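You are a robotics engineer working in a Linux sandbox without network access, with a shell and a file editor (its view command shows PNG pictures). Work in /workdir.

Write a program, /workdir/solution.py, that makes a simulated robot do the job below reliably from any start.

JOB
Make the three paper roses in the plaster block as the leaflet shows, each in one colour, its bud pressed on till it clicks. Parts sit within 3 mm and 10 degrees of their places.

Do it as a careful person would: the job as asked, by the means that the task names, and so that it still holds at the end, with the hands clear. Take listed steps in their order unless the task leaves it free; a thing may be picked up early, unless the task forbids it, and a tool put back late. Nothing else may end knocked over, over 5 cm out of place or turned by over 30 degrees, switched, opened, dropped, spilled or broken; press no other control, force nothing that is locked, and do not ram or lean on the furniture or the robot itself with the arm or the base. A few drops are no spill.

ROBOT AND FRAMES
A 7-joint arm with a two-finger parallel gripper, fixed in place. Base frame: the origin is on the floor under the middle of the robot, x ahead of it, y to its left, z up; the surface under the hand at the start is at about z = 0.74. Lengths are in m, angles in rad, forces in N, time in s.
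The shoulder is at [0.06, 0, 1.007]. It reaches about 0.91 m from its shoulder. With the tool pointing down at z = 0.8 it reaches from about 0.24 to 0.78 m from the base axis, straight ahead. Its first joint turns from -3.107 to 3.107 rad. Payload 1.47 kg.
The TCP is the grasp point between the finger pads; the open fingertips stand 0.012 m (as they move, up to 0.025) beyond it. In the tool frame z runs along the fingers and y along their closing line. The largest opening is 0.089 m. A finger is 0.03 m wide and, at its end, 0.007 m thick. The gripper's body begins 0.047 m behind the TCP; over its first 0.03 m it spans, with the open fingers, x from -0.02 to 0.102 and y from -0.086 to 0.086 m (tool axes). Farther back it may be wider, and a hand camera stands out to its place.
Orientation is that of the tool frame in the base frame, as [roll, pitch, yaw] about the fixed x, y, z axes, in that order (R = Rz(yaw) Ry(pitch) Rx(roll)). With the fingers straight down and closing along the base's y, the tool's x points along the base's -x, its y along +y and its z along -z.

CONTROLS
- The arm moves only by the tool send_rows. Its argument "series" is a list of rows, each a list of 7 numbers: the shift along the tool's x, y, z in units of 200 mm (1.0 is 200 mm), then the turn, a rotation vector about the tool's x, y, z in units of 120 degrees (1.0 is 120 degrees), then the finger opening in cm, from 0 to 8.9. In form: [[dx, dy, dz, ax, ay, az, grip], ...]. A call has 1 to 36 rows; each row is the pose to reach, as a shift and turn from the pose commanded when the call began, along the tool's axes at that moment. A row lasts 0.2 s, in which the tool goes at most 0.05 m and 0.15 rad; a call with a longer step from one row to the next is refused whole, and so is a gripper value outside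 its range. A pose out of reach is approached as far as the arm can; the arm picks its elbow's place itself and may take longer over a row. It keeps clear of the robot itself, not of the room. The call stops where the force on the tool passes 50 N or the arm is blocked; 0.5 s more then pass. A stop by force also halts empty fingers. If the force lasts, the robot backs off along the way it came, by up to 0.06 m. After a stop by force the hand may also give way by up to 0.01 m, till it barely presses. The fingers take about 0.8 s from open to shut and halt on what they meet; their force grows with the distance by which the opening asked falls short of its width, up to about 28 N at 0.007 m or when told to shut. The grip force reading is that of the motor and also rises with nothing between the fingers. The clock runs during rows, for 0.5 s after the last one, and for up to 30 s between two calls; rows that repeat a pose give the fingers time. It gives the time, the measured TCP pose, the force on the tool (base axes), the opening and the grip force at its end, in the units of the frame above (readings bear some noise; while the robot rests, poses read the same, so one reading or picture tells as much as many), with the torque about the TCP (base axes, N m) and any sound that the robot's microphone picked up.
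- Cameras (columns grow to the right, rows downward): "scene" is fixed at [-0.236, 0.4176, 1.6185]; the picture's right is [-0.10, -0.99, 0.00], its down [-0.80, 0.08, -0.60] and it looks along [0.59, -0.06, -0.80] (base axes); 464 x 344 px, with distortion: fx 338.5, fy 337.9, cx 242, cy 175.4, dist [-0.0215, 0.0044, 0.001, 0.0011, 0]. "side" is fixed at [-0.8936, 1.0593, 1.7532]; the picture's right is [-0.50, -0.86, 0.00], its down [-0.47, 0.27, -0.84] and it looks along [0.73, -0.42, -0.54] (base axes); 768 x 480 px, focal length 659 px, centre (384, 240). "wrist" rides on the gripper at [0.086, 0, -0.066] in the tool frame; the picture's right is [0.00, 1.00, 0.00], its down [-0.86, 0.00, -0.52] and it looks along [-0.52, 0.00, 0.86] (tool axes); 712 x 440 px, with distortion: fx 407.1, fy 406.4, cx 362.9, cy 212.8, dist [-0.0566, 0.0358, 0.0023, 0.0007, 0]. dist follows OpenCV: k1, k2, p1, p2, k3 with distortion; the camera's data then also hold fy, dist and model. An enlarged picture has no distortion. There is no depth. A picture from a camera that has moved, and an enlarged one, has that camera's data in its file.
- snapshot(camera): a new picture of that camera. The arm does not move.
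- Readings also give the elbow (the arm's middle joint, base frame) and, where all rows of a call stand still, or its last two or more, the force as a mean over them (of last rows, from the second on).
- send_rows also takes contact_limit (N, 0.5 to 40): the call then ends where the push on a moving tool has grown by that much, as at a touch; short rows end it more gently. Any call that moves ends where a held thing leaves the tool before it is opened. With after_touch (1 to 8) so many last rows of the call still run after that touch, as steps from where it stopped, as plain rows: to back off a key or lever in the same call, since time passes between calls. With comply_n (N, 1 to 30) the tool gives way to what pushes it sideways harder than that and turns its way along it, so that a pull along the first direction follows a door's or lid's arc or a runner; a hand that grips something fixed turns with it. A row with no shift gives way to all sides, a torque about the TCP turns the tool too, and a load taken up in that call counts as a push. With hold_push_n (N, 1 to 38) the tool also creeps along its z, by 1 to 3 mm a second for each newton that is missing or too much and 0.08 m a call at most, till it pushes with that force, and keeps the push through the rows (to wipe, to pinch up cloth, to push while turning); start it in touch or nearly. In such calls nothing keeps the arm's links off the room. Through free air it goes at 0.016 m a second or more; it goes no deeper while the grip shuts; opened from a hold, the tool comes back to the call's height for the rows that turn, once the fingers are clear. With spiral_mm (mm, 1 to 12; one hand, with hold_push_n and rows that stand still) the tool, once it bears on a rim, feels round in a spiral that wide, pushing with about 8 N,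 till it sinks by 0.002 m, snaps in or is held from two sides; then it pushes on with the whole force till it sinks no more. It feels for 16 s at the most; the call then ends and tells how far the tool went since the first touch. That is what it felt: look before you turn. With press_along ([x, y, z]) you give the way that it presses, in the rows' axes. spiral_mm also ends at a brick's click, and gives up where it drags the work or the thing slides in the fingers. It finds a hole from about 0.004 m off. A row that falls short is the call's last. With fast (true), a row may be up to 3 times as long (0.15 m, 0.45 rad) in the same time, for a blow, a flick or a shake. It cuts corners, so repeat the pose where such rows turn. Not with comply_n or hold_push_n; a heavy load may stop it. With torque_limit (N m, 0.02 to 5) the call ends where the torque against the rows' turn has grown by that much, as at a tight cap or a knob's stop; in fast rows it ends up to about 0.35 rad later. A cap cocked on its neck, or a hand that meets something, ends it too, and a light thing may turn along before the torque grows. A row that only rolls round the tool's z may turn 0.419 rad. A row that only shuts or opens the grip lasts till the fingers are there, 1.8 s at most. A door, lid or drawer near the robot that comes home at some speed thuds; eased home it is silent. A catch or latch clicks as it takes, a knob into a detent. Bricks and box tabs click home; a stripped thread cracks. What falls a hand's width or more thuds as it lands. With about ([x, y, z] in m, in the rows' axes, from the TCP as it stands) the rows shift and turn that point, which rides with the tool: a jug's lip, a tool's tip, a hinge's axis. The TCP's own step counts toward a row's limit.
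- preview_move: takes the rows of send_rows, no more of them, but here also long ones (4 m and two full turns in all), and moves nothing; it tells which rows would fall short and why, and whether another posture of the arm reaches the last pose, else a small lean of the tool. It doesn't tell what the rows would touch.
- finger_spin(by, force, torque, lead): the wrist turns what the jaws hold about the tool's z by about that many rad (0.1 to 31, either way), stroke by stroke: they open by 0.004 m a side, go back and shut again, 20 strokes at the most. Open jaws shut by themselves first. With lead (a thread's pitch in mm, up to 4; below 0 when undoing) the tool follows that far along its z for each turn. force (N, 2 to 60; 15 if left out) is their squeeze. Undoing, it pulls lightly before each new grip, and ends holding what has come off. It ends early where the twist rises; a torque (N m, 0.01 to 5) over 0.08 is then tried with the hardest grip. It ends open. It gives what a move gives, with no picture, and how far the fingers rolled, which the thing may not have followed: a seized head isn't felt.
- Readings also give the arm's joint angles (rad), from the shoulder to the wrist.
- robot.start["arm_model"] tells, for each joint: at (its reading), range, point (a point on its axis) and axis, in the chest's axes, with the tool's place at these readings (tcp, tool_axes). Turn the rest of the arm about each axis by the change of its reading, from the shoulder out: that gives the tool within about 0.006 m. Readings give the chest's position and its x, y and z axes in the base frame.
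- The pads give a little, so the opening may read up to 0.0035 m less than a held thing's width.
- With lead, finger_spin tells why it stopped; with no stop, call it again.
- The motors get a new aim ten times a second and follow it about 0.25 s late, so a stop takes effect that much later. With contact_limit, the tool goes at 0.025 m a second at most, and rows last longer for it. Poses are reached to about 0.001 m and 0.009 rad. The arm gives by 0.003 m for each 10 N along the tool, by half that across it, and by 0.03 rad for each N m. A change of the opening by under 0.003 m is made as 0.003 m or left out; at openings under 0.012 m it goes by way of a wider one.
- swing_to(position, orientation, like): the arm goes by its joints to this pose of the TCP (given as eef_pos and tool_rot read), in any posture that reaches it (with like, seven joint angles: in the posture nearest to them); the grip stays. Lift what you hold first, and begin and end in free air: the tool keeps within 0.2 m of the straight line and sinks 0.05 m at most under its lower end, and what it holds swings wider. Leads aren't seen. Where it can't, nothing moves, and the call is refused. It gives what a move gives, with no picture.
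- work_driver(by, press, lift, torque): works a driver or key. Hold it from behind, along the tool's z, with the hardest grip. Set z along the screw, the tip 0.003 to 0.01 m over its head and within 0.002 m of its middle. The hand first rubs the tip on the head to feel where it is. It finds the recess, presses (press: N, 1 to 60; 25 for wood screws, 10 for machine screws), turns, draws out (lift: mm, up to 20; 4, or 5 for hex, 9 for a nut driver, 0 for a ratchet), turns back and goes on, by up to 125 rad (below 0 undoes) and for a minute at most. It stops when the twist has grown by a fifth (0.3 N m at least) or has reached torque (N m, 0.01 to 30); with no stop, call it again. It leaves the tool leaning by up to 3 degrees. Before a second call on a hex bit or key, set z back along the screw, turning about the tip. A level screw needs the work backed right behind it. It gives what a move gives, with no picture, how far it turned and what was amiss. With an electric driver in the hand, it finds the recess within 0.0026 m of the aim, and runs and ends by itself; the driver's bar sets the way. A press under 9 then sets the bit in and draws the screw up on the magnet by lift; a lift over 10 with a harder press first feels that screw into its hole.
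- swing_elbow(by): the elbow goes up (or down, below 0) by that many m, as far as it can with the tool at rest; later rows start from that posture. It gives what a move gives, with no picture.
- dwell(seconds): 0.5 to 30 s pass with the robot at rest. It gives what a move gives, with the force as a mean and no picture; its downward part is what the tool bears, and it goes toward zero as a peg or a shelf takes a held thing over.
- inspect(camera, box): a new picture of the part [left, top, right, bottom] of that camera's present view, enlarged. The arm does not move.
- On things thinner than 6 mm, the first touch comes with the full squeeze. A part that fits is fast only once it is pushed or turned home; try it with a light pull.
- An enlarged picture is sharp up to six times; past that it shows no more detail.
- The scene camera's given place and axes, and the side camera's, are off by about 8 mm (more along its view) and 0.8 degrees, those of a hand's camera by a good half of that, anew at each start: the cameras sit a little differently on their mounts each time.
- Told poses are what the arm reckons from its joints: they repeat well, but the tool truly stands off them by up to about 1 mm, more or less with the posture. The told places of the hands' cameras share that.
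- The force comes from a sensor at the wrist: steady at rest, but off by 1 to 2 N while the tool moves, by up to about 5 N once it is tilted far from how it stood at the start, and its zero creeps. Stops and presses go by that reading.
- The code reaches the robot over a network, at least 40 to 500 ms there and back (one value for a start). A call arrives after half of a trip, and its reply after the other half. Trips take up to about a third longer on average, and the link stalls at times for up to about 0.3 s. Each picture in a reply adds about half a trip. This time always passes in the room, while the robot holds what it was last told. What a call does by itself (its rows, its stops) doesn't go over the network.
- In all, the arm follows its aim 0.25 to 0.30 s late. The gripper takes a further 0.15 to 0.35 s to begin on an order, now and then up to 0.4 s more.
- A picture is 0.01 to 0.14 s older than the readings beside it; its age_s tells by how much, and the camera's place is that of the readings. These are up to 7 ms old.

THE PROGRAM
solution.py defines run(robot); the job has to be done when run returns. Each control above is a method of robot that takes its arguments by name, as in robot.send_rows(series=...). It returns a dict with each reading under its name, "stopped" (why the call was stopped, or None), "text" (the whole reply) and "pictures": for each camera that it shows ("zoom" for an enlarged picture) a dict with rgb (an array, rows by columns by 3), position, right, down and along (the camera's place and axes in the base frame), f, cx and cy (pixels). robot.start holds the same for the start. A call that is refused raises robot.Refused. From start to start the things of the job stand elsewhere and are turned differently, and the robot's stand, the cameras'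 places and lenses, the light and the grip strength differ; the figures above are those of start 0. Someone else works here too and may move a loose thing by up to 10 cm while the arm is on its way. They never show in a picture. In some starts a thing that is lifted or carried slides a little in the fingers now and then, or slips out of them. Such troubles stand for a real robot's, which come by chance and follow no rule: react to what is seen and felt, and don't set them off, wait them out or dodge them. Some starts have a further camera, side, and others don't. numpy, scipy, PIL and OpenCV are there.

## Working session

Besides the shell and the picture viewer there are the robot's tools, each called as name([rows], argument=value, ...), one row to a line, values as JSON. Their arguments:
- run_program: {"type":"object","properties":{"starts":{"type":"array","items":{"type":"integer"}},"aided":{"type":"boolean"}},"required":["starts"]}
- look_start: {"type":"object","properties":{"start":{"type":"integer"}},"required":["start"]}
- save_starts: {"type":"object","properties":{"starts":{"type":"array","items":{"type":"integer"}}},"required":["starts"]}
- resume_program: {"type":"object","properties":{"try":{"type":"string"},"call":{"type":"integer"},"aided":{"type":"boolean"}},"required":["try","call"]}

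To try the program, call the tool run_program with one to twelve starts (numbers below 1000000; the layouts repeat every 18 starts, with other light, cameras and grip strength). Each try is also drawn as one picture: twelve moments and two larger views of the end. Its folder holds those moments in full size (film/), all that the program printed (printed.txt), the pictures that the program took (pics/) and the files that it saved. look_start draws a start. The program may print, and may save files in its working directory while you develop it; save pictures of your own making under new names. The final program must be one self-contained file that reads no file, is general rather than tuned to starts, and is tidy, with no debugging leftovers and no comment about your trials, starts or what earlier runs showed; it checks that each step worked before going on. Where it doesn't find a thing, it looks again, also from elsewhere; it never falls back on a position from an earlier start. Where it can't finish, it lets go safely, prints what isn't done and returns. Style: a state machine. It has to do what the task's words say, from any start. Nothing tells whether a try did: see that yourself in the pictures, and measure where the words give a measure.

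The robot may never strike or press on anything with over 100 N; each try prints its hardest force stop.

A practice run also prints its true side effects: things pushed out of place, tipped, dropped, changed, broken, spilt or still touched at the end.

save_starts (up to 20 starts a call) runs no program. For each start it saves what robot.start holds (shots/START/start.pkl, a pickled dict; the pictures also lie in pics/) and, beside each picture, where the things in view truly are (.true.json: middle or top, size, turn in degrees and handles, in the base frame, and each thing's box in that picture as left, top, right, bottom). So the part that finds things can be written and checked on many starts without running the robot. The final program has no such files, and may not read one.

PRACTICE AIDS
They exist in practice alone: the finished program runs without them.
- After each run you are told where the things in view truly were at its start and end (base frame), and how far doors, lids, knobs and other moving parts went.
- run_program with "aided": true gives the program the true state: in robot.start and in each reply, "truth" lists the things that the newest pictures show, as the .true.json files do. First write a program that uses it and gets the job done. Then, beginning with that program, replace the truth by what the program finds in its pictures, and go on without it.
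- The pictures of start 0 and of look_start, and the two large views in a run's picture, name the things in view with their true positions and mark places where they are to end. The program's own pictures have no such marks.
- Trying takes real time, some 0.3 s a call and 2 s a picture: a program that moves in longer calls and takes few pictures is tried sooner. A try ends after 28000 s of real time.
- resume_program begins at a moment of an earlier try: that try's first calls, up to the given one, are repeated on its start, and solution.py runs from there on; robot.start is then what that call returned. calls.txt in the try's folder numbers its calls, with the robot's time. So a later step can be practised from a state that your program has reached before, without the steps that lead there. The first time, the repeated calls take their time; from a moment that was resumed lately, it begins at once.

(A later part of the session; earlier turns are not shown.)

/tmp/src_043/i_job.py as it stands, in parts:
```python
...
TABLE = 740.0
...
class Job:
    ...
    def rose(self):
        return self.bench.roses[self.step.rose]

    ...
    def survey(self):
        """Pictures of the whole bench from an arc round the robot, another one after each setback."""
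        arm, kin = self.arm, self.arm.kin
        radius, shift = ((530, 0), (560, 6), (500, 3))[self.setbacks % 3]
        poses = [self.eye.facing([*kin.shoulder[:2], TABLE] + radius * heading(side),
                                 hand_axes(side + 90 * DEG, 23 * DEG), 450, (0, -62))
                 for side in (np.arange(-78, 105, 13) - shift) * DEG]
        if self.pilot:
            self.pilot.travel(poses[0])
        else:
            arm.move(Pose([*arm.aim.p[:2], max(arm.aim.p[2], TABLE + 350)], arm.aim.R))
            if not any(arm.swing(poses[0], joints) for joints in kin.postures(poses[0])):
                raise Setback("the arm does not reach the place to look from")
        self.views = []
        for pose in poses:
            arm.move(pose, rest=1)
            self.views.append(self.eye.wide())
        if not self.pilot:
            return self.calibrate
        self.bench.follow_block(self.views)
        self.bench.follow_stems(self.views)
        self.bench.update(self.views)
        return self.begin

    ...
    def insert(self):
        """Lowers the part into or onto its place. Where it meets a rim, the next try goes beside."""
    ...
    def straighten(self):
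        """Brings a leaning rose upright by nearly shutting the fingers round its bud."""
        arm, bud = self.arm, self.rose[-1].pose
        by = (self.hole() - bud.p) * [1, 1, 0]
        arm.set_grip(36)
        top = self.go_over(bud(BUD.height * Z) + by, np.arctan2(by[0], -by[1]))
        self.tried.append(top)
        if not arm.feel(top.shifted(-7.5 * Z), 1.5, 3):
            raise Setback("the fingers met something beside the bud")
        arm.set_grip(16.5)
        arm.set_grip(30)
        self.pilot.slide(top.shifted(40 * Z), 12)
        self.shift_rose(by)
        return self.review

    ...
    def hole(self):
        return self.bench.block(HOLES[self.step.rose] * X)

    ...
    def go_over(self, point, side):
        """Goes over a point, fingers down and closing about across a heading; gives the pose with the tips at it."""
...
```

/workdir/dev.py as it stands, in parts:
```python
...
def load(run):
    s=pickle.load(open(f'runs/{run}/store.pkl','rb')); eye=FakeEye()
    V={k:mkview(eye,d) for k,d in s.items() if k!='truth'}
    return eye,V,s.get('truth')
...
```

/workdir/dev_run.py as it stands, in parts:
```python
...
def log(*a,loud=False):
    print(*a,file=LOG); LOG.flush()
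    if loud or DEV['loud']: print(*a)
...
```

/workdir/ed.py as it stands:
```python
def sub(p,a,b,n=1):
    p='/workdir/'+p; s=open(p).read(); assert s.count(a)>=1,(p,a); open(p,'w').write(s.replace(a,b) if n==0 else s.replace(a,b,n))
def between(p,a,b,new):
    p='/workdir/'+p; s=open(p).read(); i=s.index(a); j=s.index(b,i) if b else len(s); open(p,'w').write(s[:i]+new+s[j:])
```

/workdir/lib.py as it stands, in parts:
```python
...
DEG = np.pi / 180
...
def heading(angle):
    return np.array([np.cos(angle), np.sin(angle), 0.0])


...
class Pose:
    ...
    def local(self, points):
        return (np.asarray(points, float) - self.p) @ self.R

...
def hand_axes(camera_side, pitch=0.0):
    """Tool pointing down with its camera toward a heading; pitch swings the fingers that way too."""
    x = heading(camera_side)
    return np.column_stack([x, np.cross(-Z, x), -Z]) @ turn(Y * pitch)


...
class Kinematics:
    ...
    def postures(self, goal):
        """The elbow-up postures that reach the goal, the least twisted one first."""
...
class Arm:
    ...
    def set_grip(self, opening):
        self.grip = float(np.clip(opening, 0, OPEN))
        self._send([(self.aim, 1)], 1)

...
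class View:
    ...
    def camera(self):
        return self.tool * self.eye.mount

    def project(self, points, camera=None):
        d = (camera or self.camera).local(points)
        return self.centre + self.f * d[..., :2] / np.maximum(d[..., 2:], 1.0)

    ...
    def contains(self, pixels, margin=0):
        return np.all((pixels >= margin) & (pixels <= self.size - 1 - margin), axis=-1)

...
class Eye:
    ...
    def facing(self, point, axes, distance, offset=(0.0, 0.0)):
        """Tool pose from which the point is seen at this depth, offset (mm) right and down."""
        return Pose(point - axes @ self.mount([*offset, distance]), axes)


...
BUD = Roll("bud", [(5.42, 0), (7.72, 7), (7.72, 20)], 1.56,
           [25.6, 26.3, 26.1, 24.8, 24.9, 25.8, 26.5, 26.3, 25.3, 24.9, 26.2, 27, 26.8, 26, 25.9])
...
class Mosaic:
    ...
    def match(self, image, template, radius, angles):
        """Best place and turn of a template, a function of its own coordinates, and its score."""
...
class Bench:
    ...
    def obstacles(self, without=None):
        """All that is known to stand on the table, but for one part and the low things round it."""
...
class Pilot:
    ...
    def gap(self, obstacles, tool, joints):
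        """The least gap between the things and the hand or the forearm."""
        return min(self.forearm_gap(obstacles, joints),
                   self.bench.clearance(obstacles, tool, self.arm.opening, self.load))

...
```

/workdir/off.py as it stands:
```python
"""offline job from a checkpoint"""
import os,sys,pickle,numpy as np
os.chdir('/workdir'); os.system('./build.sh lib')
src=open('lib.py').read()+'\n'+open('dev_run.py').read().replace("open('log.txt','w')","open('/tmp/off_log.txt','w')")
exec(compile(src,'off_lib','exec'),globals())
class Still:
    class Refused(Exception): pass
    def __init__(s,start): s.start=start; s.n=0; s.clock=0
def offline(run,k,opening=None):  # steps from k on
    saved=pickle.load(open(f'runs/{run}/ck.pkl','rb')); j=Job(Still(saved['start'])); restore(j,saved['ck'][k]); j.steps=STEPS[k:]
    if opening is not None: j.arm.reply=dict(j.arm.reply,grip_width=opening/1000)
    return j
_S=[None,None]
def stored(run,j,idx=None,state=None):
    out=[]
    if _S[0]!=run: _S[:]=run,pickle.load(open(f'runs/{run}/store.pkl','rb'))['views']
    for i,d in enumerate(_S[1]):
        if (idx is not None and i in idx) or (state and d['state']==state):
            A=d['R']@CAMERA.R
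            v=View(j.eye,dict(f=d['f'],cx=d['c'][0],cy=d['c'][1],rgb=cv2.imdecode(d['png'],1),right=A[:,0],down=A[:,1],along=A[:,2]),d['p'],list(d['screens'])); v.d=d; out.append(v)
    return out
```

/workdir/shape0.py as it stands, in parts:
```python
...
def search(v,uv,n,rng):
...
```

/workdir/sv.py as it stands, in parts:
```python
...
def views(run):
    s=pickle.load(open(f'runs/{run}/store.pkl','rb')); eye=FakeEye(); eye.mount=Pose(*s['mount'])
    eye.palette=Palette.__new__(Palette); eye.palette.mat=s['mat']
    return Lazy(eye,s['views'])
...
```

View /workdir/v/a.png

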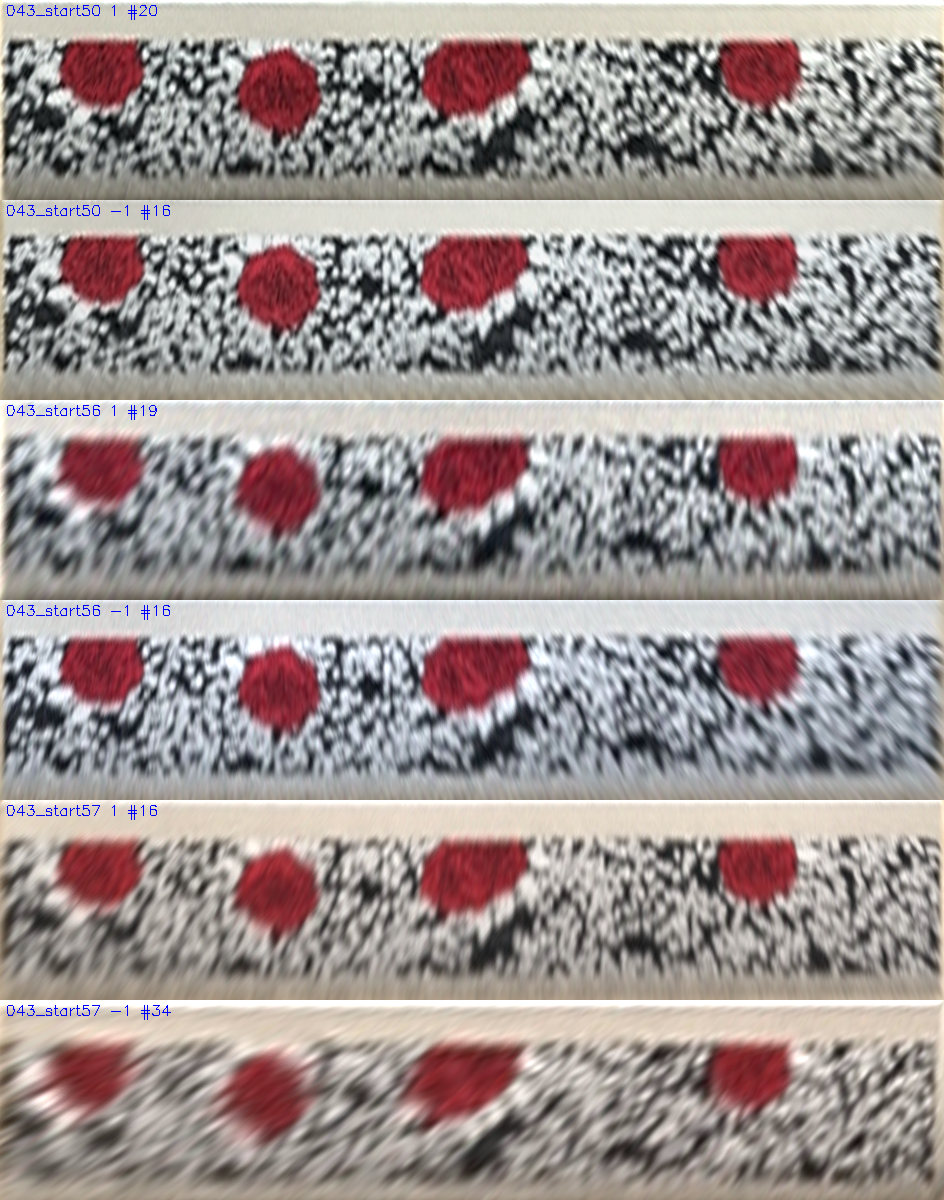

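```bash
cd /workdir; cat > t_rev.py <<'E'
import re,sys,pickle,glob,numpy as np
np.set_printoptions(precision=1,suppress=True)
for run in sorted(glob.glob('runs/'+sys.argv[1]+'*')):
    ck=pickle.load(open(run+'/ck.pkl','rb'))['ck']; 
    if 18 not in ck: continue
    p,R=ck[18]['block']; L=open(run+'/log.txt').read().split('\n'); out={}
    for i,l in enumerate(L):
        m=re.match(r'(\d+):review',l)
        if m:
            k=int(m[1])-18
            for x in L[i+1:i+30]:
                if 'seek large' in x:
                    q=np.float64(re.search(r'n \d+ \[(.*?)\]',x)[1].split()); t=float(re.search(r'tilt (\S+)',x)[1])
                    out.setdefault(k,[]).append(f'{((q-p)@R-[80*(k-1),0,0])[:2]}t{t}'); break
    for k,v in out.items(): print(run[-2:],k,*v)
E
python3 t_rev.py 043; sed -n '/18:straighten/,/18:review/p' runs/043_start48/log.txt | cut -c1-150 | head -36
```

```text
48 0 [0.  2.3]t1.3 [-0.6  1.6]t1.4 [-1.   2.7]t1.1 [0.1 1.6]t1.3 [0.1 2.6]t1.2 [0.2 1.7]t1.4 [0.4 2.4]t1.2 [-0.1 -1.8]t0.3
48 1 [-3.3  2.7]t1.8 [-0.1  0.3]t0.4
48 2 [-0.4  0.5]t0.1
49 0 [-0.1 -3.4]t0.7 [0.1 0.7]t0.5
49 1 [ 1.2 -3.1]t0.9 [-0.6  0.5]t0.8
49 2 [ 2.  -3.5]t1.1 [-0.5 -0. ]t0.3
50 0 [-2.  -2.9]t1.6 [1.9 1.2]t0.4 [1.5 1.1]t0.3 [1.  1.2]t0.0
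50 1 [ 2.5 -1.8]t1.0 [-0.7  0. ]t0.2
50 2 [-0.7  1.6]t0.6 [ 0.1 -0.4]t0.2
51 0 [-0.1  1.3]t0.3 [0.  1.9]t0.5 [-1.  -2.8]t1.0 [0.5 1.7]t0.4
51 1 [-3.6 -0.1]t1.2 [-3.3 -1.4]t1.4 [0.4 0.3]t0.1
51 2 [-0.6  0.2]t0.1
52 0 [-1.9 -1.6]t1.5 [1.1 1.3]t0.4 [1.2 1.3]t0.4
52 1 [-0.4 -2.8]t1.5 [-0.2  0.4]t0.6
52 2 [ 0.7 -2.4]t1.4 [ 0.5 -2.8]t1.5 [0.3 1.6]t0.6
53 0 [0.9 4.2]t1.2 [0.1 1.4]t0.1
53 1 [-0.6 -2.1]t1.7 [ 2.7 -1.9]t1.7 [0.9 1.3]t0.4
53 2 [-0.2  1.2]t0.2
54 0 [0.8 2.9]t1.0 [ 0.1 -0.3]t0.1
54 1 [0.2 2.6]t0.8 [-0.4 -1.9]t0.3 [-0.5 -1.6]t0.4 [-0.2 -1.5]t0.5
54 2 [0.  0.6]t0.1
55 0 [ 1.1 -3.3]t1.4 [ 0.  -0.3]t0.5
55 1 [0.5 3.2]t1.1 [-0.4 -1. ]t0.4
55 2 [ 1.  -2.9]t1.3 [-0.3  1. ]t0.2
56 0 [-2.7 -2.4]t1.7 [1.1 1.5]t0.1 [1.1 1.5]t0.3 [1.  1.4]t0.1
56 1 [-1.1 -0.5]t0.6 [-0.8  0. ]t0.1
56 2 [ 0.9 -0.3]t0.2
57 0 [2.1 2.6]t2.0 [-0.1 -0.8]t0.4
57 1 [ 0.3 -1. ]t0.3
57 2 [0.4 0.6]t0.6
58 0 [ 0.4 -1.3]t0.9 [0.4 0.8]t0.1
58 1 [-0.2 -3. ]t1.4 [0.4 0.3]t0.6
58 2 [-0.5 -2.8]t1.2 [0.7 1.5]t0.1 [-0.1 -0.8]t0.4
59 0 [-0.8  0.7]t0.3
59 1 [1.8 3.6]t1.1 [ 0.1 -0.8]t0.8
59 2 [-1.5  1.4]t1.0 [ 2.  -1.8]t1.2 [0.4 2. ]t0.2 [-0.4  1.4]t0.3
18:straighten None 0 call 730 t 1249 real 2252
   731 send_ 2  p [ 363.9  446.6 1015.1] w 36.0/0 F [-0.3 -0.1  0.2]  
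   732 send_ 2  p [ 364.   446.4 1028.2] w 36.0/0 F [-0.8  0.1 -0.4]  
   733 swing 0  p [ 399.9  462.4 1032.4] w 36.0/0 F [-0.7  0.1  0.2]   q [ 0.67  0.06  0.28  1.91 -0.04  0.81  1.02] want [ 0.77  0.06  0.17  1.91 -0.
   734 swing 0  p [ 431.5  464.9 1029.7] w 36.0/0 F [-0.6 -0.1  0.1]   q [ 0.71  0.26  0.21  1.6  -0.04  1.1   1.9 ] want [ 0.77  0.26  0.14  1.59 -0.
   735 swing 0  p [ 446.9  461.6 1024. ] w 36.0/0 F [-0.7  0.2 -0.4]   q [ 0.86  0.46  0.02  1.27 -0.01  1.42  2.76] want [ 0.87  0.45  0.    1.27 -0.
   736 send_ 4  p [447.1 461.3 948.5] w 36.0/0 F [-0.3  0.1 -0.3]  
   737 send_ 15 {'contact_limit': 3} p [447.5 462.  926.7] w 36.0/0 F [-0.5  0.  -0.2]  
   738 send_ 2  p [447.5 462.  926.7] w 16.0/0 F [-0.5 -0.1 -0.3]  
   739 send_ 2  p [447.5 462.  926.7] w 29.9/0 F [-0.5  0.  -0.2]  
   740 send_ 5  p [447.1 461.3 974.9] w 29.9/0 F [-0.7 -0.1  0.3]  
18:review None 0 call 740 t 1271 real 2283
18:straighten None 0 call 745 t 1278 real 2295
   746 send_ 2  p [ 448.6  375.9 1015.9] w 36.0/0 F [-0.4 -0.3  0.5]  
   747 send_ 2  p [ 448.   375.6 1027.8] w 36.0/0 F [-0.8 -0.4  0.4]  
   748 swing 0  p [ 456.1  416.1 1030. ] w 36.0/0 F [-0.6 -0.4  0.1]   q [ 0.87  0.06 -0.07  1.91  0.05  0.81  0.7 ] want [ 0.89  0.06 -0.09  1.91  0.
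   749 swing 0  p [ 455.5  445.8 1028.5] w 36.0/0 F [-0.5  0.2 -0.2]   q [ 0.86  0.26 -0.03  1.58  0.02  1.12  1.58] want [ 0.87  0.26 -0.04  1.59  0.
   750 swing 0  p [ 447.4  462.3 1024. ] w 36.0/0 F [-0.5  0.3 -0.1]   q [ 0.88  0.46 -0.    1.27 -0.    1.41  2.45] want [ 0.87  0.45  0.    1.27 -0.
   751 send_ 4  p [447.1 461.4 948.9] w 36.0/0 F [-1.1 -0.2  0.4]  
   752 send_ 15 {'contact_limit': 3} p [447.3 462.1 927.2] w 36.0/0 F [-0.5 -0.1  0.2]  
   753 send_ 2  p [447.3 462.1 927.2] w 16.0/0 F [-0.7  0.2  0.2]  
   754 send_ 2  p [447.  462.3 927.3] w 29.9/0 F [-0.5  0.1  0. ]  
   755 send_ 5  p [446.8 461.9 974.9] w 29.9/0 F [-0.6  0.1 -0.2]  
18:review None 0 call 755 t 1300 real 2326
18:straighten None 0 call 760 t 1307 real 2336
   761 send_ 2  p [ 448.6  376.1 1015. ] w 36.0/0 F [-0.3 -0.3  0.2]  
   762 send_ 2  p [ 448.6  376.2 1028.1] w 36.0/0 F [-0.5 -0.4  0.3]  
   763 swing 0  p [ 455.2  433.8 1029.6] w 36.0/0 F [-0.9  0.2 -0.1]   q [0.81 0.16 0.   1.75 0.05 0.96 1.08] want [ 0.84  0.16 -0.03  1.75  0.05  0.9
   764 swing 0  p [ 447.2  462.1 1023.9] w 36.0/0 F [-0.9 -0.1  0. ]   q [ 0.89  0.46 -0.02  1.27  0.01  1.42  2.34] want [ 0.87  0.45  0.    1.27 -0.
   765 send_ 4  p [447.3 461.5 948.3] w 36.0/0 F [-0.7  0.  -0.4]  
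   766 send_ 15 {'contact_limit': 3} p [447.7 462.1 927.2] w 36.0/0 F [-0.9 -0.1 -0.1]  
   767 send_ 2  p [447.7 462.1 927.2] w 16.0/0 F [-0.9 -0.3  0.1]  
   768 send_ 2  p [447.7 462.1 927.2] w 29.9/0 F [-0.8 -0.1 -0.1]  
   769 send_ 5  p [447.  461.5 974.8] w 29.9/0 F [-0.8  0.1 -0.2]  
18:review None 0 call 769 t 1327 real 2363
18:straighten None 0 call 774 t 1334 real 2375
```

```bash
cd /workdir; python3 - <<'E'
from ed import *
sub('src/i_job.py','''        """Brings a leaning rose upright by nearly shutting the fingers round its bud."""
        arm, bud = self.arm, self.rose[-1].pose
        by = (self.hole() - bud.p) * [1, 1, 0]
        arm.set_grip(36)
        top = self.go_over(bud(BUD.height * Z) + by, np.arctan2(by[0], -by[1]))
''','''        """Brings a leaning rose upright by nearly shutting the fingers round its bud, allowing for the last miss."""
        arm, bud = self.arm, self.rose[-1].pose
        by, beyond = (self.hole() - bud.p) * [1, 1, 0], 0 * Z
        for last in self.tried[-1:]:
            beyond = np.clip(last.p - self.hole() + 0.7 * (by @ last.R[:, 1]) * last.R[:, 1], -2, 2) * [1, 1, 0]
        arm.set_grip(36)
        top = self.go_over(bud(BUD.height * Z) + by + beyond, np.arctan2(by[0], -by[1]))
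''')
E
sed -n '/^11:locate/,/^12:locate/p' runs/043_start51/log.txt | grep -v "send_\|swing\|picture #" | cut -c1-250 | head -30;  grep -n "spots" runs/043_start51/log.txt | cut -c1-420 | tail -6
```

```text
11:locate medium ring 2 call 539 t 747 real 1284
   recognise medium ring #[175, 176] sup 0.30 det 0.80 n 196 [591.47  13.6  750.47] tilt 97.1 spin 19.3 
   recognise medium ring #[177, 178] sup 0.26 det 0.77 n 233 [491.35  54.61 748.16] tilt 80.3 spin 25.0 
SETBACK 11:locate medium ring call 548: the part is not to be seen
11:recover medium ring 2 call 548 t 760 real 1307
11:survey medium ring 2 call 549 t 764 real 1311
   fit block #[190, 191, 189, 192] sup 0.55 det 0.34 n 428 [354.46 404.76 789.38] tilt 0.0 spin -7.8 moved [-0.15  0.79  0.03] 0.0deg
   fit block #[190, 191, 189, 192] sup 0.54 det 0.33 n 428 [354.45 404.76 789.39] tilt 0.0 spin -7.8 moved [ 2.45 -3.24  0.03] 0.2deg
   stems turned [0, -2, -2]
   spots [(5, -26, 690, 11, ''), (5, 628, 290, 7, ''), (6, 968, -54, 20, ''), (6, 392, 150, 14, ''), (6, 942, -68, 12, ''), (6, 616, -230, 11, ''), (6, 602, -242, 10, ''), (6, -42, 534, 8, ''), (6, 980, -28, 6, ''), (6, 922, -74, 6, ''), (6, 814, -11
11:locate medium ring 2 call 581 t 796 real 1374
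   recognise medium ring #[194, 195] sup 0.30 det 0.61 n 184 [588.21  17.5  767.36] tilt 97.6 spin 1.7 
   recognise medium ring #[196, 197] sup 0.30 det 0.69 n 197 [499.57  61.36 757.83] tilt 100.0 spin 31.7 
11:verify medium ring 2 call 590 t 813 real 1400
   recognise medium ring #[198, 199] sup 0.38 det 0.50 n 306 [433.69 392.62 877.46] tilt 28.2 spin 20.3 
SETBACK 11:verify medium ring call 594: the part is not on its place
11:recover medium ring 2 call 594 t 820 real 1415
11:survey medium ring 2 call 595 t 828 real 1422
   fit block #[211, 210, 212, 213] sup 0.51 det 0.14 n 557 [354.25 404.36 789.39] tilt 0.0 spin -7.8 moved [-0.36  0.4   0.03] 0.0deg
   fit block #[211, 210, 212, 213] sup 0.48 det 0.20 n 555 [348.06 405.22 789.38] tilt 0.0 spin -7.8 moved [0.06 1.22 0.03] 4.2deg
   stems turned [2, 0, 0]
   spots [(5, -28, 690, 11, ''), (5, 630, 288, 6, ''), (6, 390, 152, 14, ''), (6, -48, 538, 9, ''), (6, 552, -242, 6, ''), (7, 578, 8, 14, ''), (7, -66, 614, 10, ''), (7, 500, 48, 8, '')]
11:locate medium ring 2 call 627 t 861 real 1481
   recognise medium ring #[215, 216] sup 0.90 det 0.94 n 297 [-71.27 609.79 742.49] tilt 24.1 spin 12.9 
11:grasp medium ring 2 call 632 t 871 real 1492
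   choose_grasp (0.9s) cost 1.3 open 56 in part: [ 2.23 -3.86 36.63] tilt 165.0 spin 120.0 tool [-81.27 614.55 777.69] tilt 169.6 spin -151.8
   fit medium ring #[217] sup 0.89 det 0.92 n 168 [-71.14 609.84 742.6 ] tilt 24.0 spin 12.7 moved [0.12 0.01 0.12] 0.3deg
   held medium ring #[218] sup 0.84 det 0.70 n 125 [-72.68 608.74 797.49] tilt 22.4 spin 13.0 moved [-0.86 -0.73 -0.21] 3.3deg
   measure_held (0.0s) held [ 5.31  1.17 36.8 ] axis [-0.25 -0.05 -0.97]
11:align medium ring 2 call 642 t 887 real 1512
108:   spots [(4, 223, 639, 30, 'S'), (4, 523, 309, 30, 'S'), (4, 69, 734, 30, 'S'), (4, 676, 208, 18, ''), (4, 126, 476, 17, ''), (4, 104, 604, 12, ''), (5, 24, 536, 24, ''), (5, 474, 118, 19, ''), (5, -28, 690, 10, ''), (5, 630, 290, 6, ''), (6, 146, 692, 26, ''), (6, 596, 144, 22, ''), (6, 392, 150, 15, ''), (6, -42, 534, 9, ''), (6, 812, -112, 7, ''), (6, 1002, 16, 6, ''), (7, 596, 212, 14, ''), (7, 576, 8, 13, '
214:   spots [(4, 69, 734, 30, 'S'), (4, 524, 306, 30, 'S'), (4, 126, 478, 17, ''), (4, 674, 206, 17, ''), (4, 102, 604, 12, ''), (5, 24, 536, 24, ''), (5, 474, 118, 19, ''), (5, -28, 690, 10, ''), (5, 628, 290, 6, ''), (6, 146, 690, 26, ''), (6, 596, 144, 21, ''), (6, 392, 150, 14, ''), (6, -42, 534, 8, ''), (6, 810, -114, 6, ''), (7, 598, 212, 14, ''), (7, 578, 8, 14, ''), (7, 502, 46, 8, ''), (7, 576, 216, 7, ''),
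478:   spots [(4, 98, 606, 17, ''), (5, 24, 536, 24, ''), (5, 474, 118, 19, ''), (5, -28, 690, 10, ''), (5, 630, 290, 7, ''), (6, 148, 690, 28, ''), (6, 596, 142, 21, ''), (6, 392, 150, 14, ''), (6, 970, -50, 14, ''), (6, 618, -230, 12, ''), (6, 602, -242, 11, ''), (6, -42, 534, 8, ''), (6, 980, -70, 6, ''), (7, 598, 226, 28, ''), (7, 578, 8, 14, ''), (7, 500, 48, 8, '')]
827:   spots [(5, -26, 690, 11, ''), (5, 628, 290, 7, ''), (6, 968, -54, 20, ''), (6, 392, 150, 14, ''), (6, 942, -68, 12, ''), (6, 616, -230, 11, ''), (6, 602, -242, 10, ''), (6, -42, 534, 8, ''), (6, 980, -28, 6, ''), (6, 922, -74, 6, ''), (6, 814, -110, 6, ''), (7, 578, 8, 13, ''), (7, 502, 44, 9, '')]
885:   spots [(5, -28, 690, 11, ''), (5, 630, 288, 6, ''), (6, 390, 152, 14, ''), (6, -48, 538, 9, ''), (6, 552, -242, 6, ''), (7, 578, 8, 14, ''), (7, -66, 614, 10, ''), (7, 500, 48, 8, '')]
1069:   spots [(5, 628, 290, 7, ''), (6, 968, -54, 17, ''), (6, 406, 128, 14, ''), (6, 618, -230, 12, ''), (6, 942, -64, 10, ''), (6, 604, -242, 10, ''), (6, -42, 536, 8, ''), (6, 812, -112, 7, ''), (6, 976, -28, 6, ''), (7, 578, 8, 14, ''), (7, 502, 46, 8, '')]
```

```bash
cd /workdir; cat > t_miss.py <<'E'
from sv import *
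run=sys.argv[1]; P=np.float64(sys.argv[2].split(',')); a,b=map(int,sys.argv[3].split(':'))
V=views(run); ims=[]
COL=np.uint8([(0,0,0),(60,60,60),(160,140,120),(60,130,190),(0,200,0),(0,0,230),(200,255,255),(255,100,255),(255,255,255)])
for i in range(a,b):
    v=V[i]; px=v.project(P)
    if v.contains(px) and v.camera.local(P)[2]>50:
        x,y=np.int32(px); im=cv2.copyMakeBorder(v.rgb[...,::-1],60,60,60,60,0)[y:y+120,x:x+120]; c=cv2.copyMakeBorder(COL[v.classes],60,60,60,60,0)[y:y+120,x:x+120]
        im=cv2.resize(np.vstack([im,c]),None,fx=2,fy=2,interpolation=0); cv2.putText(im,f'{i} {x},{y}',(3,15),0,.5,(255,255,0)); ims.append(im)
cv2.imwrite('v/a.png',np.hstack(ims))
E
python3 t_miss.py 043_start51 -75,612,756 0:16; cp v/a.png v/b.png;  python3 t_miss.py 043_start51 -75,612,756 179:215; python3 -c "
import cv2,numpy as np
a,b=cv2.imread('/workdir/v/a.png'),cv2.imread('/workdir/v/b.png'); print(a.shape,b.shape); cv2.imwrite('/workdir/v/a.png',np.hstack([b,a]))"
```

```text
(480, 720, 3) (480, 480, 3)
```

View /workdir/v/a.png

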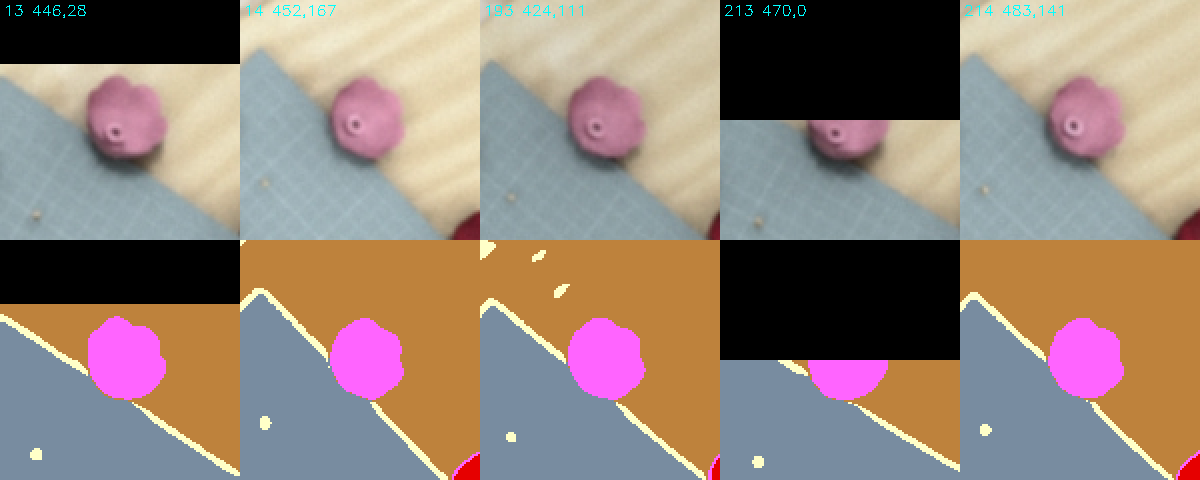

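```bash
cd /workdir; python3 - <<'E'
from ed import *
sub('src/i_job.py','''        poses = [self.eye.facing([*kin.shoulder[:2], TABLE] + radius * heading(side),
                                 hand_axes(side + 90 * DEG, 23 * DEG), 450, (0, -62))
                 for side in (np.arange(-78, 105, 13) - shift) * DEG]
''','''        sights = np.array([(side, 23) for side in range(-78, 105, 13)] + [(104, 35), (104, 47)]) - (shift, 0)
        poses = [self.eye.facing([*kin.shoulder[:2], TABLE + 454] + radius * heading(side),
                                 hand_axes(side + 90 * DEG, pitch), 0) for side, pitch in sights * DEG]
''')
E
cat > /tmp/t.py <<'E'
import sys; sys.path.insert(0,'/workdir')
from off import *
j=offline('043_start51',3); kin=j.arm.kin
for radius,shift in ((530, 0), (560, 6), (500, 3)):
  for side,pitch in np.array([(-78,23),(104,23),(104,35),(104,47)])-(shift,0):
    side,pitch=side*DEG,pitch*DEG
    p=j.eye.facing([*kin.shoulder[:2], TABLE + 454] + radius * heading(side), hand_axes(side + 90 * DEG, pitch), 0)
    o=j.eye.facing([*kin.shoulder[:2], TABLE] + radius * heading(side), hand_axes(side + 90 * DEG, 23*DEG), 450,(0,-62))
    q=kin.postures(p); print(p.p,o.p,q[:1],[j.pilot.gap(j.bench.obstacles(),p,x) for x in q[:1]])
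E
python3 /tmp/t.py; sed -n '/^12:locate/,/^13:locate/p' runs/043_start50/log.txt | grep -v "send_\|swing\|picture #\|fit block\|stems turn" | cut -c1-200 | head -30
```

```text
[ 123.39 -530.68 1099.11] [ 125.94 -528.39 1099.34] [array([-1.63,  0.27, -0.  ,  1.35,  0.39,  1.63, -1.84])] [np.float64(45.0)]
[ -22.08  528.34 1099.11] [ -24.54  525.97 1099.34] [array([ 1.55,  0.27, -0.  ,  1.35,  0.39,  1.63, -1.84])] [np.float64(45.0)]
[ -42.25  523.31 1091.15] [ -24.54  525.97 1099.34] [array([ 1.5 ,  0.29, -0.  ,  1.4 ,  0.58,  1.65, -1.9 ])] [np.float64(45.0)]
[ -63.58  517.99 1087.69] [ -24.54  525.97 1099.34] [array([ 1.47,  0.31, -0.  ,  1.46,  0.76,  1.68, -1.96])] [np.float64(45.0)]
[  70.7  -564.24 1099.11] [  73.47 -562.24 1099.34] [array([-1.72,  0.4 , -0.  ,  1.17,  0.39,  1.67, -1.81])] [np.float64(45.0)]
[  29.41  563.72 1099.11] [  26.71  561.62 1099.34] [array([ 1.45,  0.4 , -0.  ,  1.17,  0.39,  1.67, -1.81])] [np.float64(45.0)]
[   8.83  560.83 1091.15] [  26.71  561.62 1099.34] [array([ 1.41,  0.41, -0.  ,  1.24,  0.58,  1.68, -1.86])] [np.float64(45.0)]
[ -12.94  557.77 1087.69] [  26.71  561.62 1099.34] [array([ 1.38,  0.42, -0.  ,  1.31,  0.77,  1.7 , -1.92])] [np.float64(45.0)]
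[  90.83 -503.64 1099.11] [  93.5  -501.49 1099.34] [array([-1.7 ,  0.16, -0.  ,  1.5 ,  0.38,  1.6 , -1.86])] [np.float64(45.0)]
[  11.4   502.46 1099.11] [   8.82  500.22 1099.34] [array([ 1.48,  0.16, -0.  ,  1.5 ,  0.38,  1.6 , -1.86])] [np.float64(45.0)]
[  -9.    498.49 1091.15] [   8.82  500.22 1099.34] [array([ 1.43,  0.18, -0.  ,  1.54,  0.57,  1.63, -1.93])] [np.float64(45.0)]
[ -30.58  494.3  1087.69] [   8.82  500.22 1099.34] [array([ 1.4 ,  0.21, -0.  ,  1.6 ,  0.76,  1.67, -1.99])] [np.float64(45.0)]
12:locate small ring 0 call 511 t 752 real 1267
   recognise small ring #[152, 153] sup 0.91 det 0.93 n 284 [373.04 373.65 746.18] tilt 0.2 spin 38.5 
12:grasp small ring 0 call 516 t 759 real 1277
   choose_grasp (0.5s) cost 0.0 open 42 in part: [ 0.    0.   38.52] tilt 180.0 spin -30.0 tool [373.03 373.55 784.7 ] tilt 179.8 spin -81.2
   fit small ring #[154] sup 0.08 det 0.07 n 171 [372.   374.42 746.13] tilt 0.6 spin 37.9 moved [-1.1   0.7  -0.05] 0.8deg
SETBACK 12:grasp small ring call 519: the part is no longer where it was
12:recover small ring 0 call 519 t 764 real 1284
12:survey small ring 0 call 520 t 766 real 1286
   spots [(5, 314, 314, 12, ''), (5, 466, -510, 8, ''), (6, 548, -760, 24, ''), (6, 674, 666, 24, ''), (6, 386, -268, 14, ''), (6, 580, -748, 12, ''), (6, 516, -748, 12, ''), (6, 358, 302, 9, ''), (6,
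12:locate small ring 0 call 552 t 803 real 1355
   recognise small ring #[170, 171] sup 0.93 det 0.94 n 284 [315.69 316.51 746.09] tilt 0.3 spin -21.1 
12:grasp small ring 0 call 556 t 813 real 1368
   choose_grasp (0.6s) cost 0.3 open 38 in part: [ 0.    0.   38.52] tilt 180.0 spin -105.0 tool [315.85 316.36 784.61] tilt 179.7 spin 10.0
   fit small ring #[172] sup 0.90 det 0.91 n 173 [315.22 315.84 745.64] tilt 0.9 spin -21.0 moved [-0.47 -0.47 -0.45] 1.1deg
   held small ring #[173] sup 0.82 det 0.77 n 132 [314.73 314.84 800.7 ] tilt 1.1 spin -20.9 moved [ 0.09 -0.77 -0.64] 0.2deg
   measure_held (0.0s) held [-1.63  0.22 38.99] axis [ 0.02 -0.01 -1.  ]
12:align small ring 0 call 566 t 829 real 1389
SETBACK 12:align small ring call 569: the held thing left the tool; the commanded pose is now the measured one
12:recover small ring 0 call 569 t 834 real 1400
12:set_down small ring 0 call 570 t 836 real 1402
12:survey small ring 0 call 576 t 850 real 1417
   spots [(5, 540, -2, 10, ''), (5, 464, -508, 8, ''), (6, 386, -268, 15, ''), (6, 624, 652, 12, ''), (6, 156, 540, 11, ''), (6, 356, 304, 9, ''), (6, 168, 554, 6, ''), (6, 642, 648, 6, ''), (7, 264, 
12:locate small ring 0 call 610 t 887 real 1477
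   recognise small ring #[189, 190] sup 0.82 det 0.46 n 282 [535.1  -13.2  749.87] tilt 70.9 spin 13.9 
12:grasp small ring 0 call 616 t 901 real 1495
   choose_grasp (0.8s) makeshift cost 3.3 open 42 in part: [-15.99  -4.28  37.13] tilt 110.0 spin -165.0 tool [543.81  17.06 775.58] tilt 151.9 spin 55.2
   fit small ring #[191] sup 0.70 det 0.59 n 172 [534.61 -13.04 748.79] tilt 70.5 spin 13.8 moved [-0.52  0.15 -1.  ] 0.5deg
12:set_down small ring 0 call 625 t 920 real 1516
12:survey small ring 0 call 633 t 940 real 1544
   spots [(5, 440, -384, 13, ''), (5, 464, -508, 8, ''), (6, 386, -268, 15, ''), (6, 626, 652, 11, ''), (6, 156, 540, 11, ''), (6, 356, 306, 10, ''), (6, 168, 554, 6, ''), (6, 644, 646, 6, ''), (7, 26
```

```bash
cd /workdir; ls pics | head; ls runs/002_start2/pics | head -40; ls runs/003_start2/pics | head -40; grep -il "bud" shots/*/pics/*.true.json | head -3; f=$(grep -il "bud" shots/*/pics/*.true.json | head -1); python3 -c "
import json,sys
d=json.load(open('$f'))
d=d if isinstance(d,list) else d.get('things',d)
for t in d:
    if 'bud' in str(t) or 'red large' in str(t): print(t)
"
```

```text
000_scene.json
000_scene.png
000_side.json
000_side.png
000_wrist.json
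000_wrist.png
002_wrist.json
002_wrist.png
003_zoom.json
003_zoom.png
004_zoom.json
004_zoom.png
005_zoom.json
005_zoom.png
006_zoom.json
006_zoom.png
009_wrist.json
009_wrist.png
011_wrist.json
011_wrist.png
000_scene.json
000_scene.png
000_side.json
000_side.png
000_wrist.json
000_wrist.png
002_wrist.json
002_wrist.png
004_wrist.json
004_wrist.png
005_zoom.json
005_zoom.png
006_zoom.json
006_zoom.png
007_zoom.json
007_zoom.png
008_zoom.json
008_zoom.png
009_zoom.json
009_zoom.png
010_zoom.json
010_zoom.png
012_zoom.json
012_zoom.png
013_zoom.json
013_zoom.png
014_zoom.json
014_zoom.pngTraceback (most recent call last):
  File "<string>", line 3, in <module>
    d=json.load(open(''))
                ~~~~^^^^
FileNotFoundError: [Errno 2] No such file or directory: ''
```

```bash
cd /workdir; python3 - <<'E'
import glob,cv2,numpy as np
fs=sorted(glob.glob('runs/002_start2/pics/*_zoom.png')+glob.glob('runs/003_start2/pics/*_zoom.png')+glob.glob('runs/002_start2/pics/*_wrist.png')+glob.glob('runs/003_start2/pics/*_wrist.png'))
ims=[]
for f in fs:
    im=cv2.resize(cv2.imread(f),(200,130),interpolation=cv2.INTER_AREA); cv2.putText(im,f[5:8]+f[-14:-4],(2,12),0,.4,(255,0,0)); ims.append(im)
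while len(ims)%7: ims.append(ims[0]*0)
cv2.imwrite('v/a.png',np.vstack([np.hstack(ims[i:i+7]) for i in range(0,len(ims),7)])); print(len(fs))
E
```

```text
20
```

View /workdir/v/a.png

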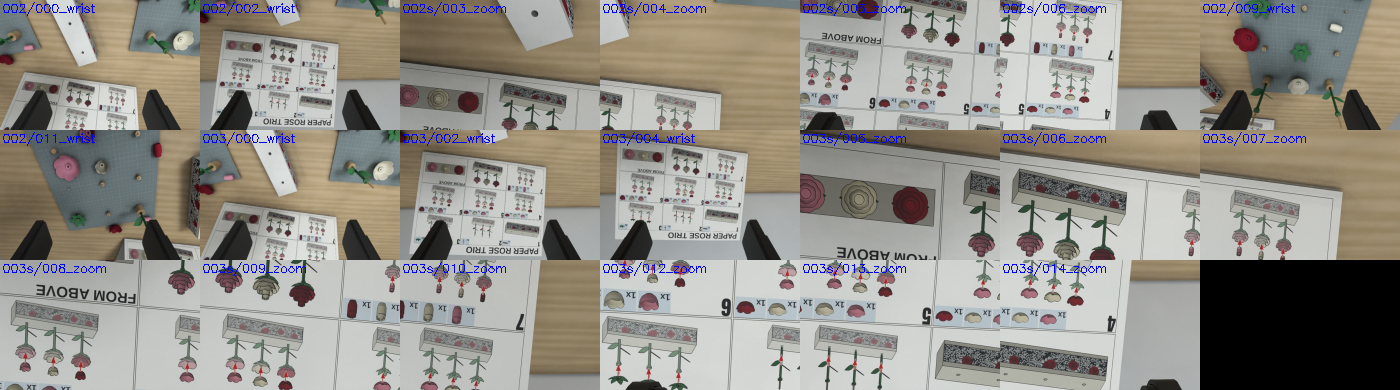

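```bash
cd /workdir; python3 - <<'E'
import cv2,glob
im=cv2.imread('runs/003_start2/pics/005_zoom.png'); print(im.shape)
h,w=im.shape[:2]
im=im[int(.15*h):int(.72*h),:int(.75*w)]; im=cv2.rotate(im,cv2.ROTATE_180)
cv2.imwrite('v/a.png',cv2.resize(im,None,fx=1400/im.shape[1],fy=1400/im.shape[1],interpolation=cv2.INTER_CUBIC))
E
grep -rl "bud" runs/*/pics/*.true.json shots 2>/dev/null | head -3; grep -h "bud" runs/*/printed.txt | grep -i truly | head -2 | cut -c1-300
```

```text
(443, 712, 3)
shots/14/start.pkl
shots/0/start.pkl
```

View /workdir/v/a.png

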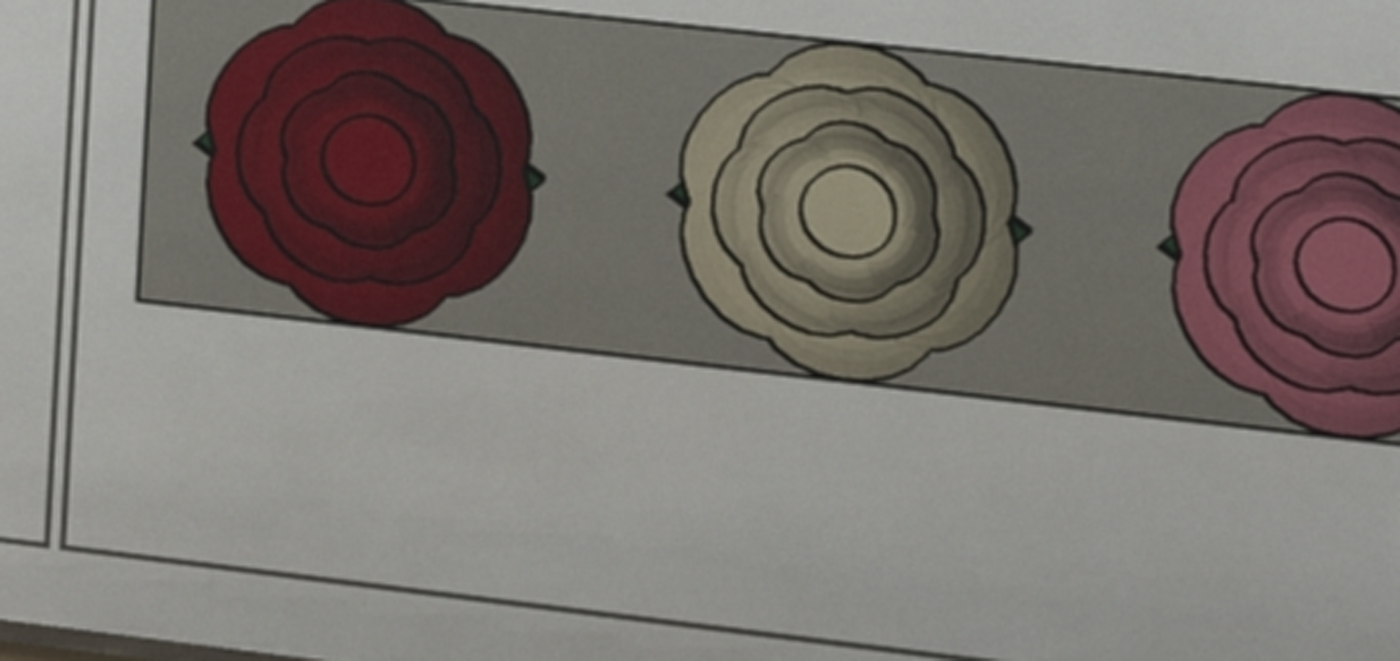

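```bash
cd /workdir; sed -n '/^6:locate/,/^7:locate/p' runs/033_start45/log.txt | grep -v "send_\|swing\|picture #\|fit block\|stems turn" | cut -c1-190 | head -24; echo; sed -n '/^7:locate/,/^8:locate/p' runs/033_start43/log.txt | grep -v "send_\|swing\|picture #\|fit block\|stems turn" | cut -c1-190 | head -40
```

```text
6:locate large ring 0 call 378 t 545 real 851
   recognise large ring #[128, 129] sup 0.95 det 0.95 n 270 [461.28 237.92 747.8 ] tilt 15.4 spin 33.3 
6:grasp large ring 0 call 383 t 552 real 861
   choose_grasp (0.2s) cost 0.0 open 69 in part: [ 0.    0.   33.69] tilt 180.0 spin -90.0 tool [462.99 229.12 780.28] tilt 164.6 spin -101.4
   fit large ring #[130] sup 0.92 det 0.92 n 136 [461.15 237.46 747.58] tilt 15.3 spin 33.2 moved [-0.12 -0.44 -0.21] 0.2deg
   held large ring #[131] sup 0.83 det 0.84 n 134 [460.71 237.35 802.88] tilt 14.6 spin 33.0 moved [-0.32 -0.37 -0.48] 1.2deg
   measure_held (0.0s) held [ 0.01 -0.3  34.03] axis [ 0.01  0.02 -1.  ]
6:align large ring 0 call 394 t 571 real 886
6:align large ring 0 call 394 t 571 real 886
   seek calyx #[132, 133] sup 0.85 det 0.77 n 272 [439.77 121.04 862.48] tilt 0.1 spin -71.0 moved [ 0.45  0.21 -0.69] 0.3deg
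INJECTED 6 large ring at [-29  11  26] from mouth
SETBACK 6:align large ring call 404: the part has slipped out
SETBACK 6:align large ring call 404: the part has slipped out
6:recover large ring 0 call 404 t 586 real 911
6:set_down large ring 0 call 405 t 587 real 912
6:survey large ring 0 call 411 t 600 real 926
   spots [(5, 300, -246, 16, ''), (5, 486, 504, 13, ''), (5, 352, -146, 8, ''), (6, 552, 356, 26, ''), (6, 404, -136, 21, ''), (6, 206, 624, 14, ''), (6, 422, -264, 13, ''), (6, 574, -746, 9
6:locate large ring 0 call 444 t 636 real 983
   recognise large ring #[149, 150] sup 0.29 det 0.58 n 272 [ 307.91 -248.31  733.41] tilt 4.7 spin 38.4 
   recognise large ring #[151, 152] sup 0.25 det 0.56 n 218 [498.14 513.64 751.7 ] tilt 100.7 spin 25.8 
   recognise large ring #[153, 154] sup 0.20 det 0.54 n 229 [ 346.86 -156.8   752.28] tilt 88.5 spin 32.0 
6:verify large ring 0 call 461 t 672 real 1032
   recognise large ring #[155, 156] sup 0.00 det 0.00 n 0 [0. 0. 0.] tilt 0.0 spin 0.0 
SETBACK 6:verify large ring call 466: the part is not on its place

7:locate large ring 1 call 1384 t 2242 real 3248
   recognise large ring #[452, 453] sup 0.30 det 0.74 n 270 [447.   129.54 745.22] tilt 27.9 spin -2.0 
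   recognise large ring #[454, 455] sup 0.30 det 0.54 n 222 [594.92 381.57 752.49] tilt 115.2 spin 24.3 
   recognise large ring #[456, 457] sup 0.27 det 0.32 n 241 [ 668.54 -217.5   779.23] tilt 104.4 spin 55.2 
SETBACK 7:locate large ring call 1400: the part is not to be seen
7:recover large ring 1 call 1400 t 2271 real 3290
7:survey large ring 1 call 1401 t 2275 real 3294
   spots [(4, 226, 412, 13, ''), (5, 578, 166, 18, ''), (5, 128, 390, 10, ''), (5, 646, 30, 7, ''), (6, 210, 670, 29, ''), (6, 446, 126, 20, ''), (6, 590, 368, 13, ''), (7, 536, 230, 25, '')
7:locate large ring 1 call 1433 t 2312 real 3359
   recognise large ring #[473, 474] sup 0.94 det 0.95 n 272 [207.47 666.21 758.23] tilt 0.1 spin 16.6 
7:grasp large ring 1 call 1438 t 2326 real 3376
   choose_grasp (0.3s) cost 0.0 open 69 in part: [ 0.    0.   33.69] tilt 180.0 spin -30.0 tool [207.5  666.26 791.92] tilt 179.9 spin -103.6
   fit large ring #[475] sup 0.92 det 0.91 n 136 [207.43 666.4  757.78] tilt 0.3 spin 16.6 moved [-0.02  0.21 -0.45] 0.2deg
   held large ring #[476] sup 0.87 det 0.91 n 133 [207.46 666.21 812.31] tilt 0.4 spin 16.2 moved [ 0.03  0.03 -0.67] 0.2deg
   measure_held (0.0s) held [-0.28 -0.04 34.59] axis [ 0.01  0.   -1.  ]
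7:align large ring 1 call 1446 t 2340 real 3394
7:align large ring 1 call 1446 t 2340 real 3394
   seek calyx #[477, 478] sup 0.84 det 0.77 n 272 [364.14 426.84 861.38] tilt 0.4 spin 23.4 moved [-0.64 -1.97  0.05] 0.5deg
INJECTED 7 large ring at [ 17 -19  26] from mouth
SETBACK 7:align large ring call 1454: the part has slipped out
SETBACK 7:align large ring call 1454: the part has slipped out
7:recover large ring 1 call 1454 t 2351 real 3413
7:set_down large ring 1 call 1455 t 2352 real 3414
7:survey large ring 1 call 1461 t 2366 real 3428
   spots [(4, 224, 408, 12, ''), (5, 580, 166, 19, ''), (5, 128, 390, 11, ''), (5, 646, 32, 7, ''), (6, 414, 384, 22, ''), (6, 448, 126, 22, ''), (6, 590, 370, 14, ''), (7, 536, 230, 25, '')
7:verify large ring 1 call 1495 t 2406 real 3495
   recognise large ring #[494, 495] sup 0.33 det 0.81 n 251 [383.72 412.43 866.66] tilt 84.4 spin 63.5 
SETBACK 7:verify large ring call 1500: the part is not on its place
7:recover large ring 1 call 1500 t 2420 real 3515
7:survey large ring 1 call 1501 t 2426 real 3520
   spots [(4, 224, 410, 14, ''), (5, 580, 166, 19, ''), (5, 128, 390, 11, ''), (5, 644, 28, 7, ''), (6, 416, 388, 22, ''), (6, 448, 126, 21, ''), (6, 590, 370, 13, ''), (7, 534, 230, 26, '')
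7:locate large ring 1 call 1534 t 2465 real 3594
   recognise large ring #[511, 512] sup 0.29 det 0.59 n 283 [443.75 128.01 737.85] tilt 26.3 spin 24.7 
   recognise large ring #[513, 514] sup 0.81 det 0.84 n 198 [414.35 388.02 757.76] tilt 179.8 spin -33.1 
7:grasp large ring 1 call 1542 t 2487 real 3624
   choose_grasp (0.1s) cost 2.3 open 69 in part: [ 7.6   7.6  -7.94] tilt 58.0 spin -135.0 tool [415.82 377.39 765.74] tilt 122.2 spin -82.0
   fit large ring #[515] sup 0.83 det 0.82 n 95 [414.59 388.08 758.14] tilt 179.8 spin 8.1 moved [0.25 0.05 0.38] 0.2deg
SETBACK 7:grasp large ring call 1549: stopped in row 8: the held thing left the tool; the commanded pose is now the measured one
7:recover large ring 1 call 1549 t 2500 real 3642
7:set_down large ring 1 call 1550 t 2503 real 3645
```

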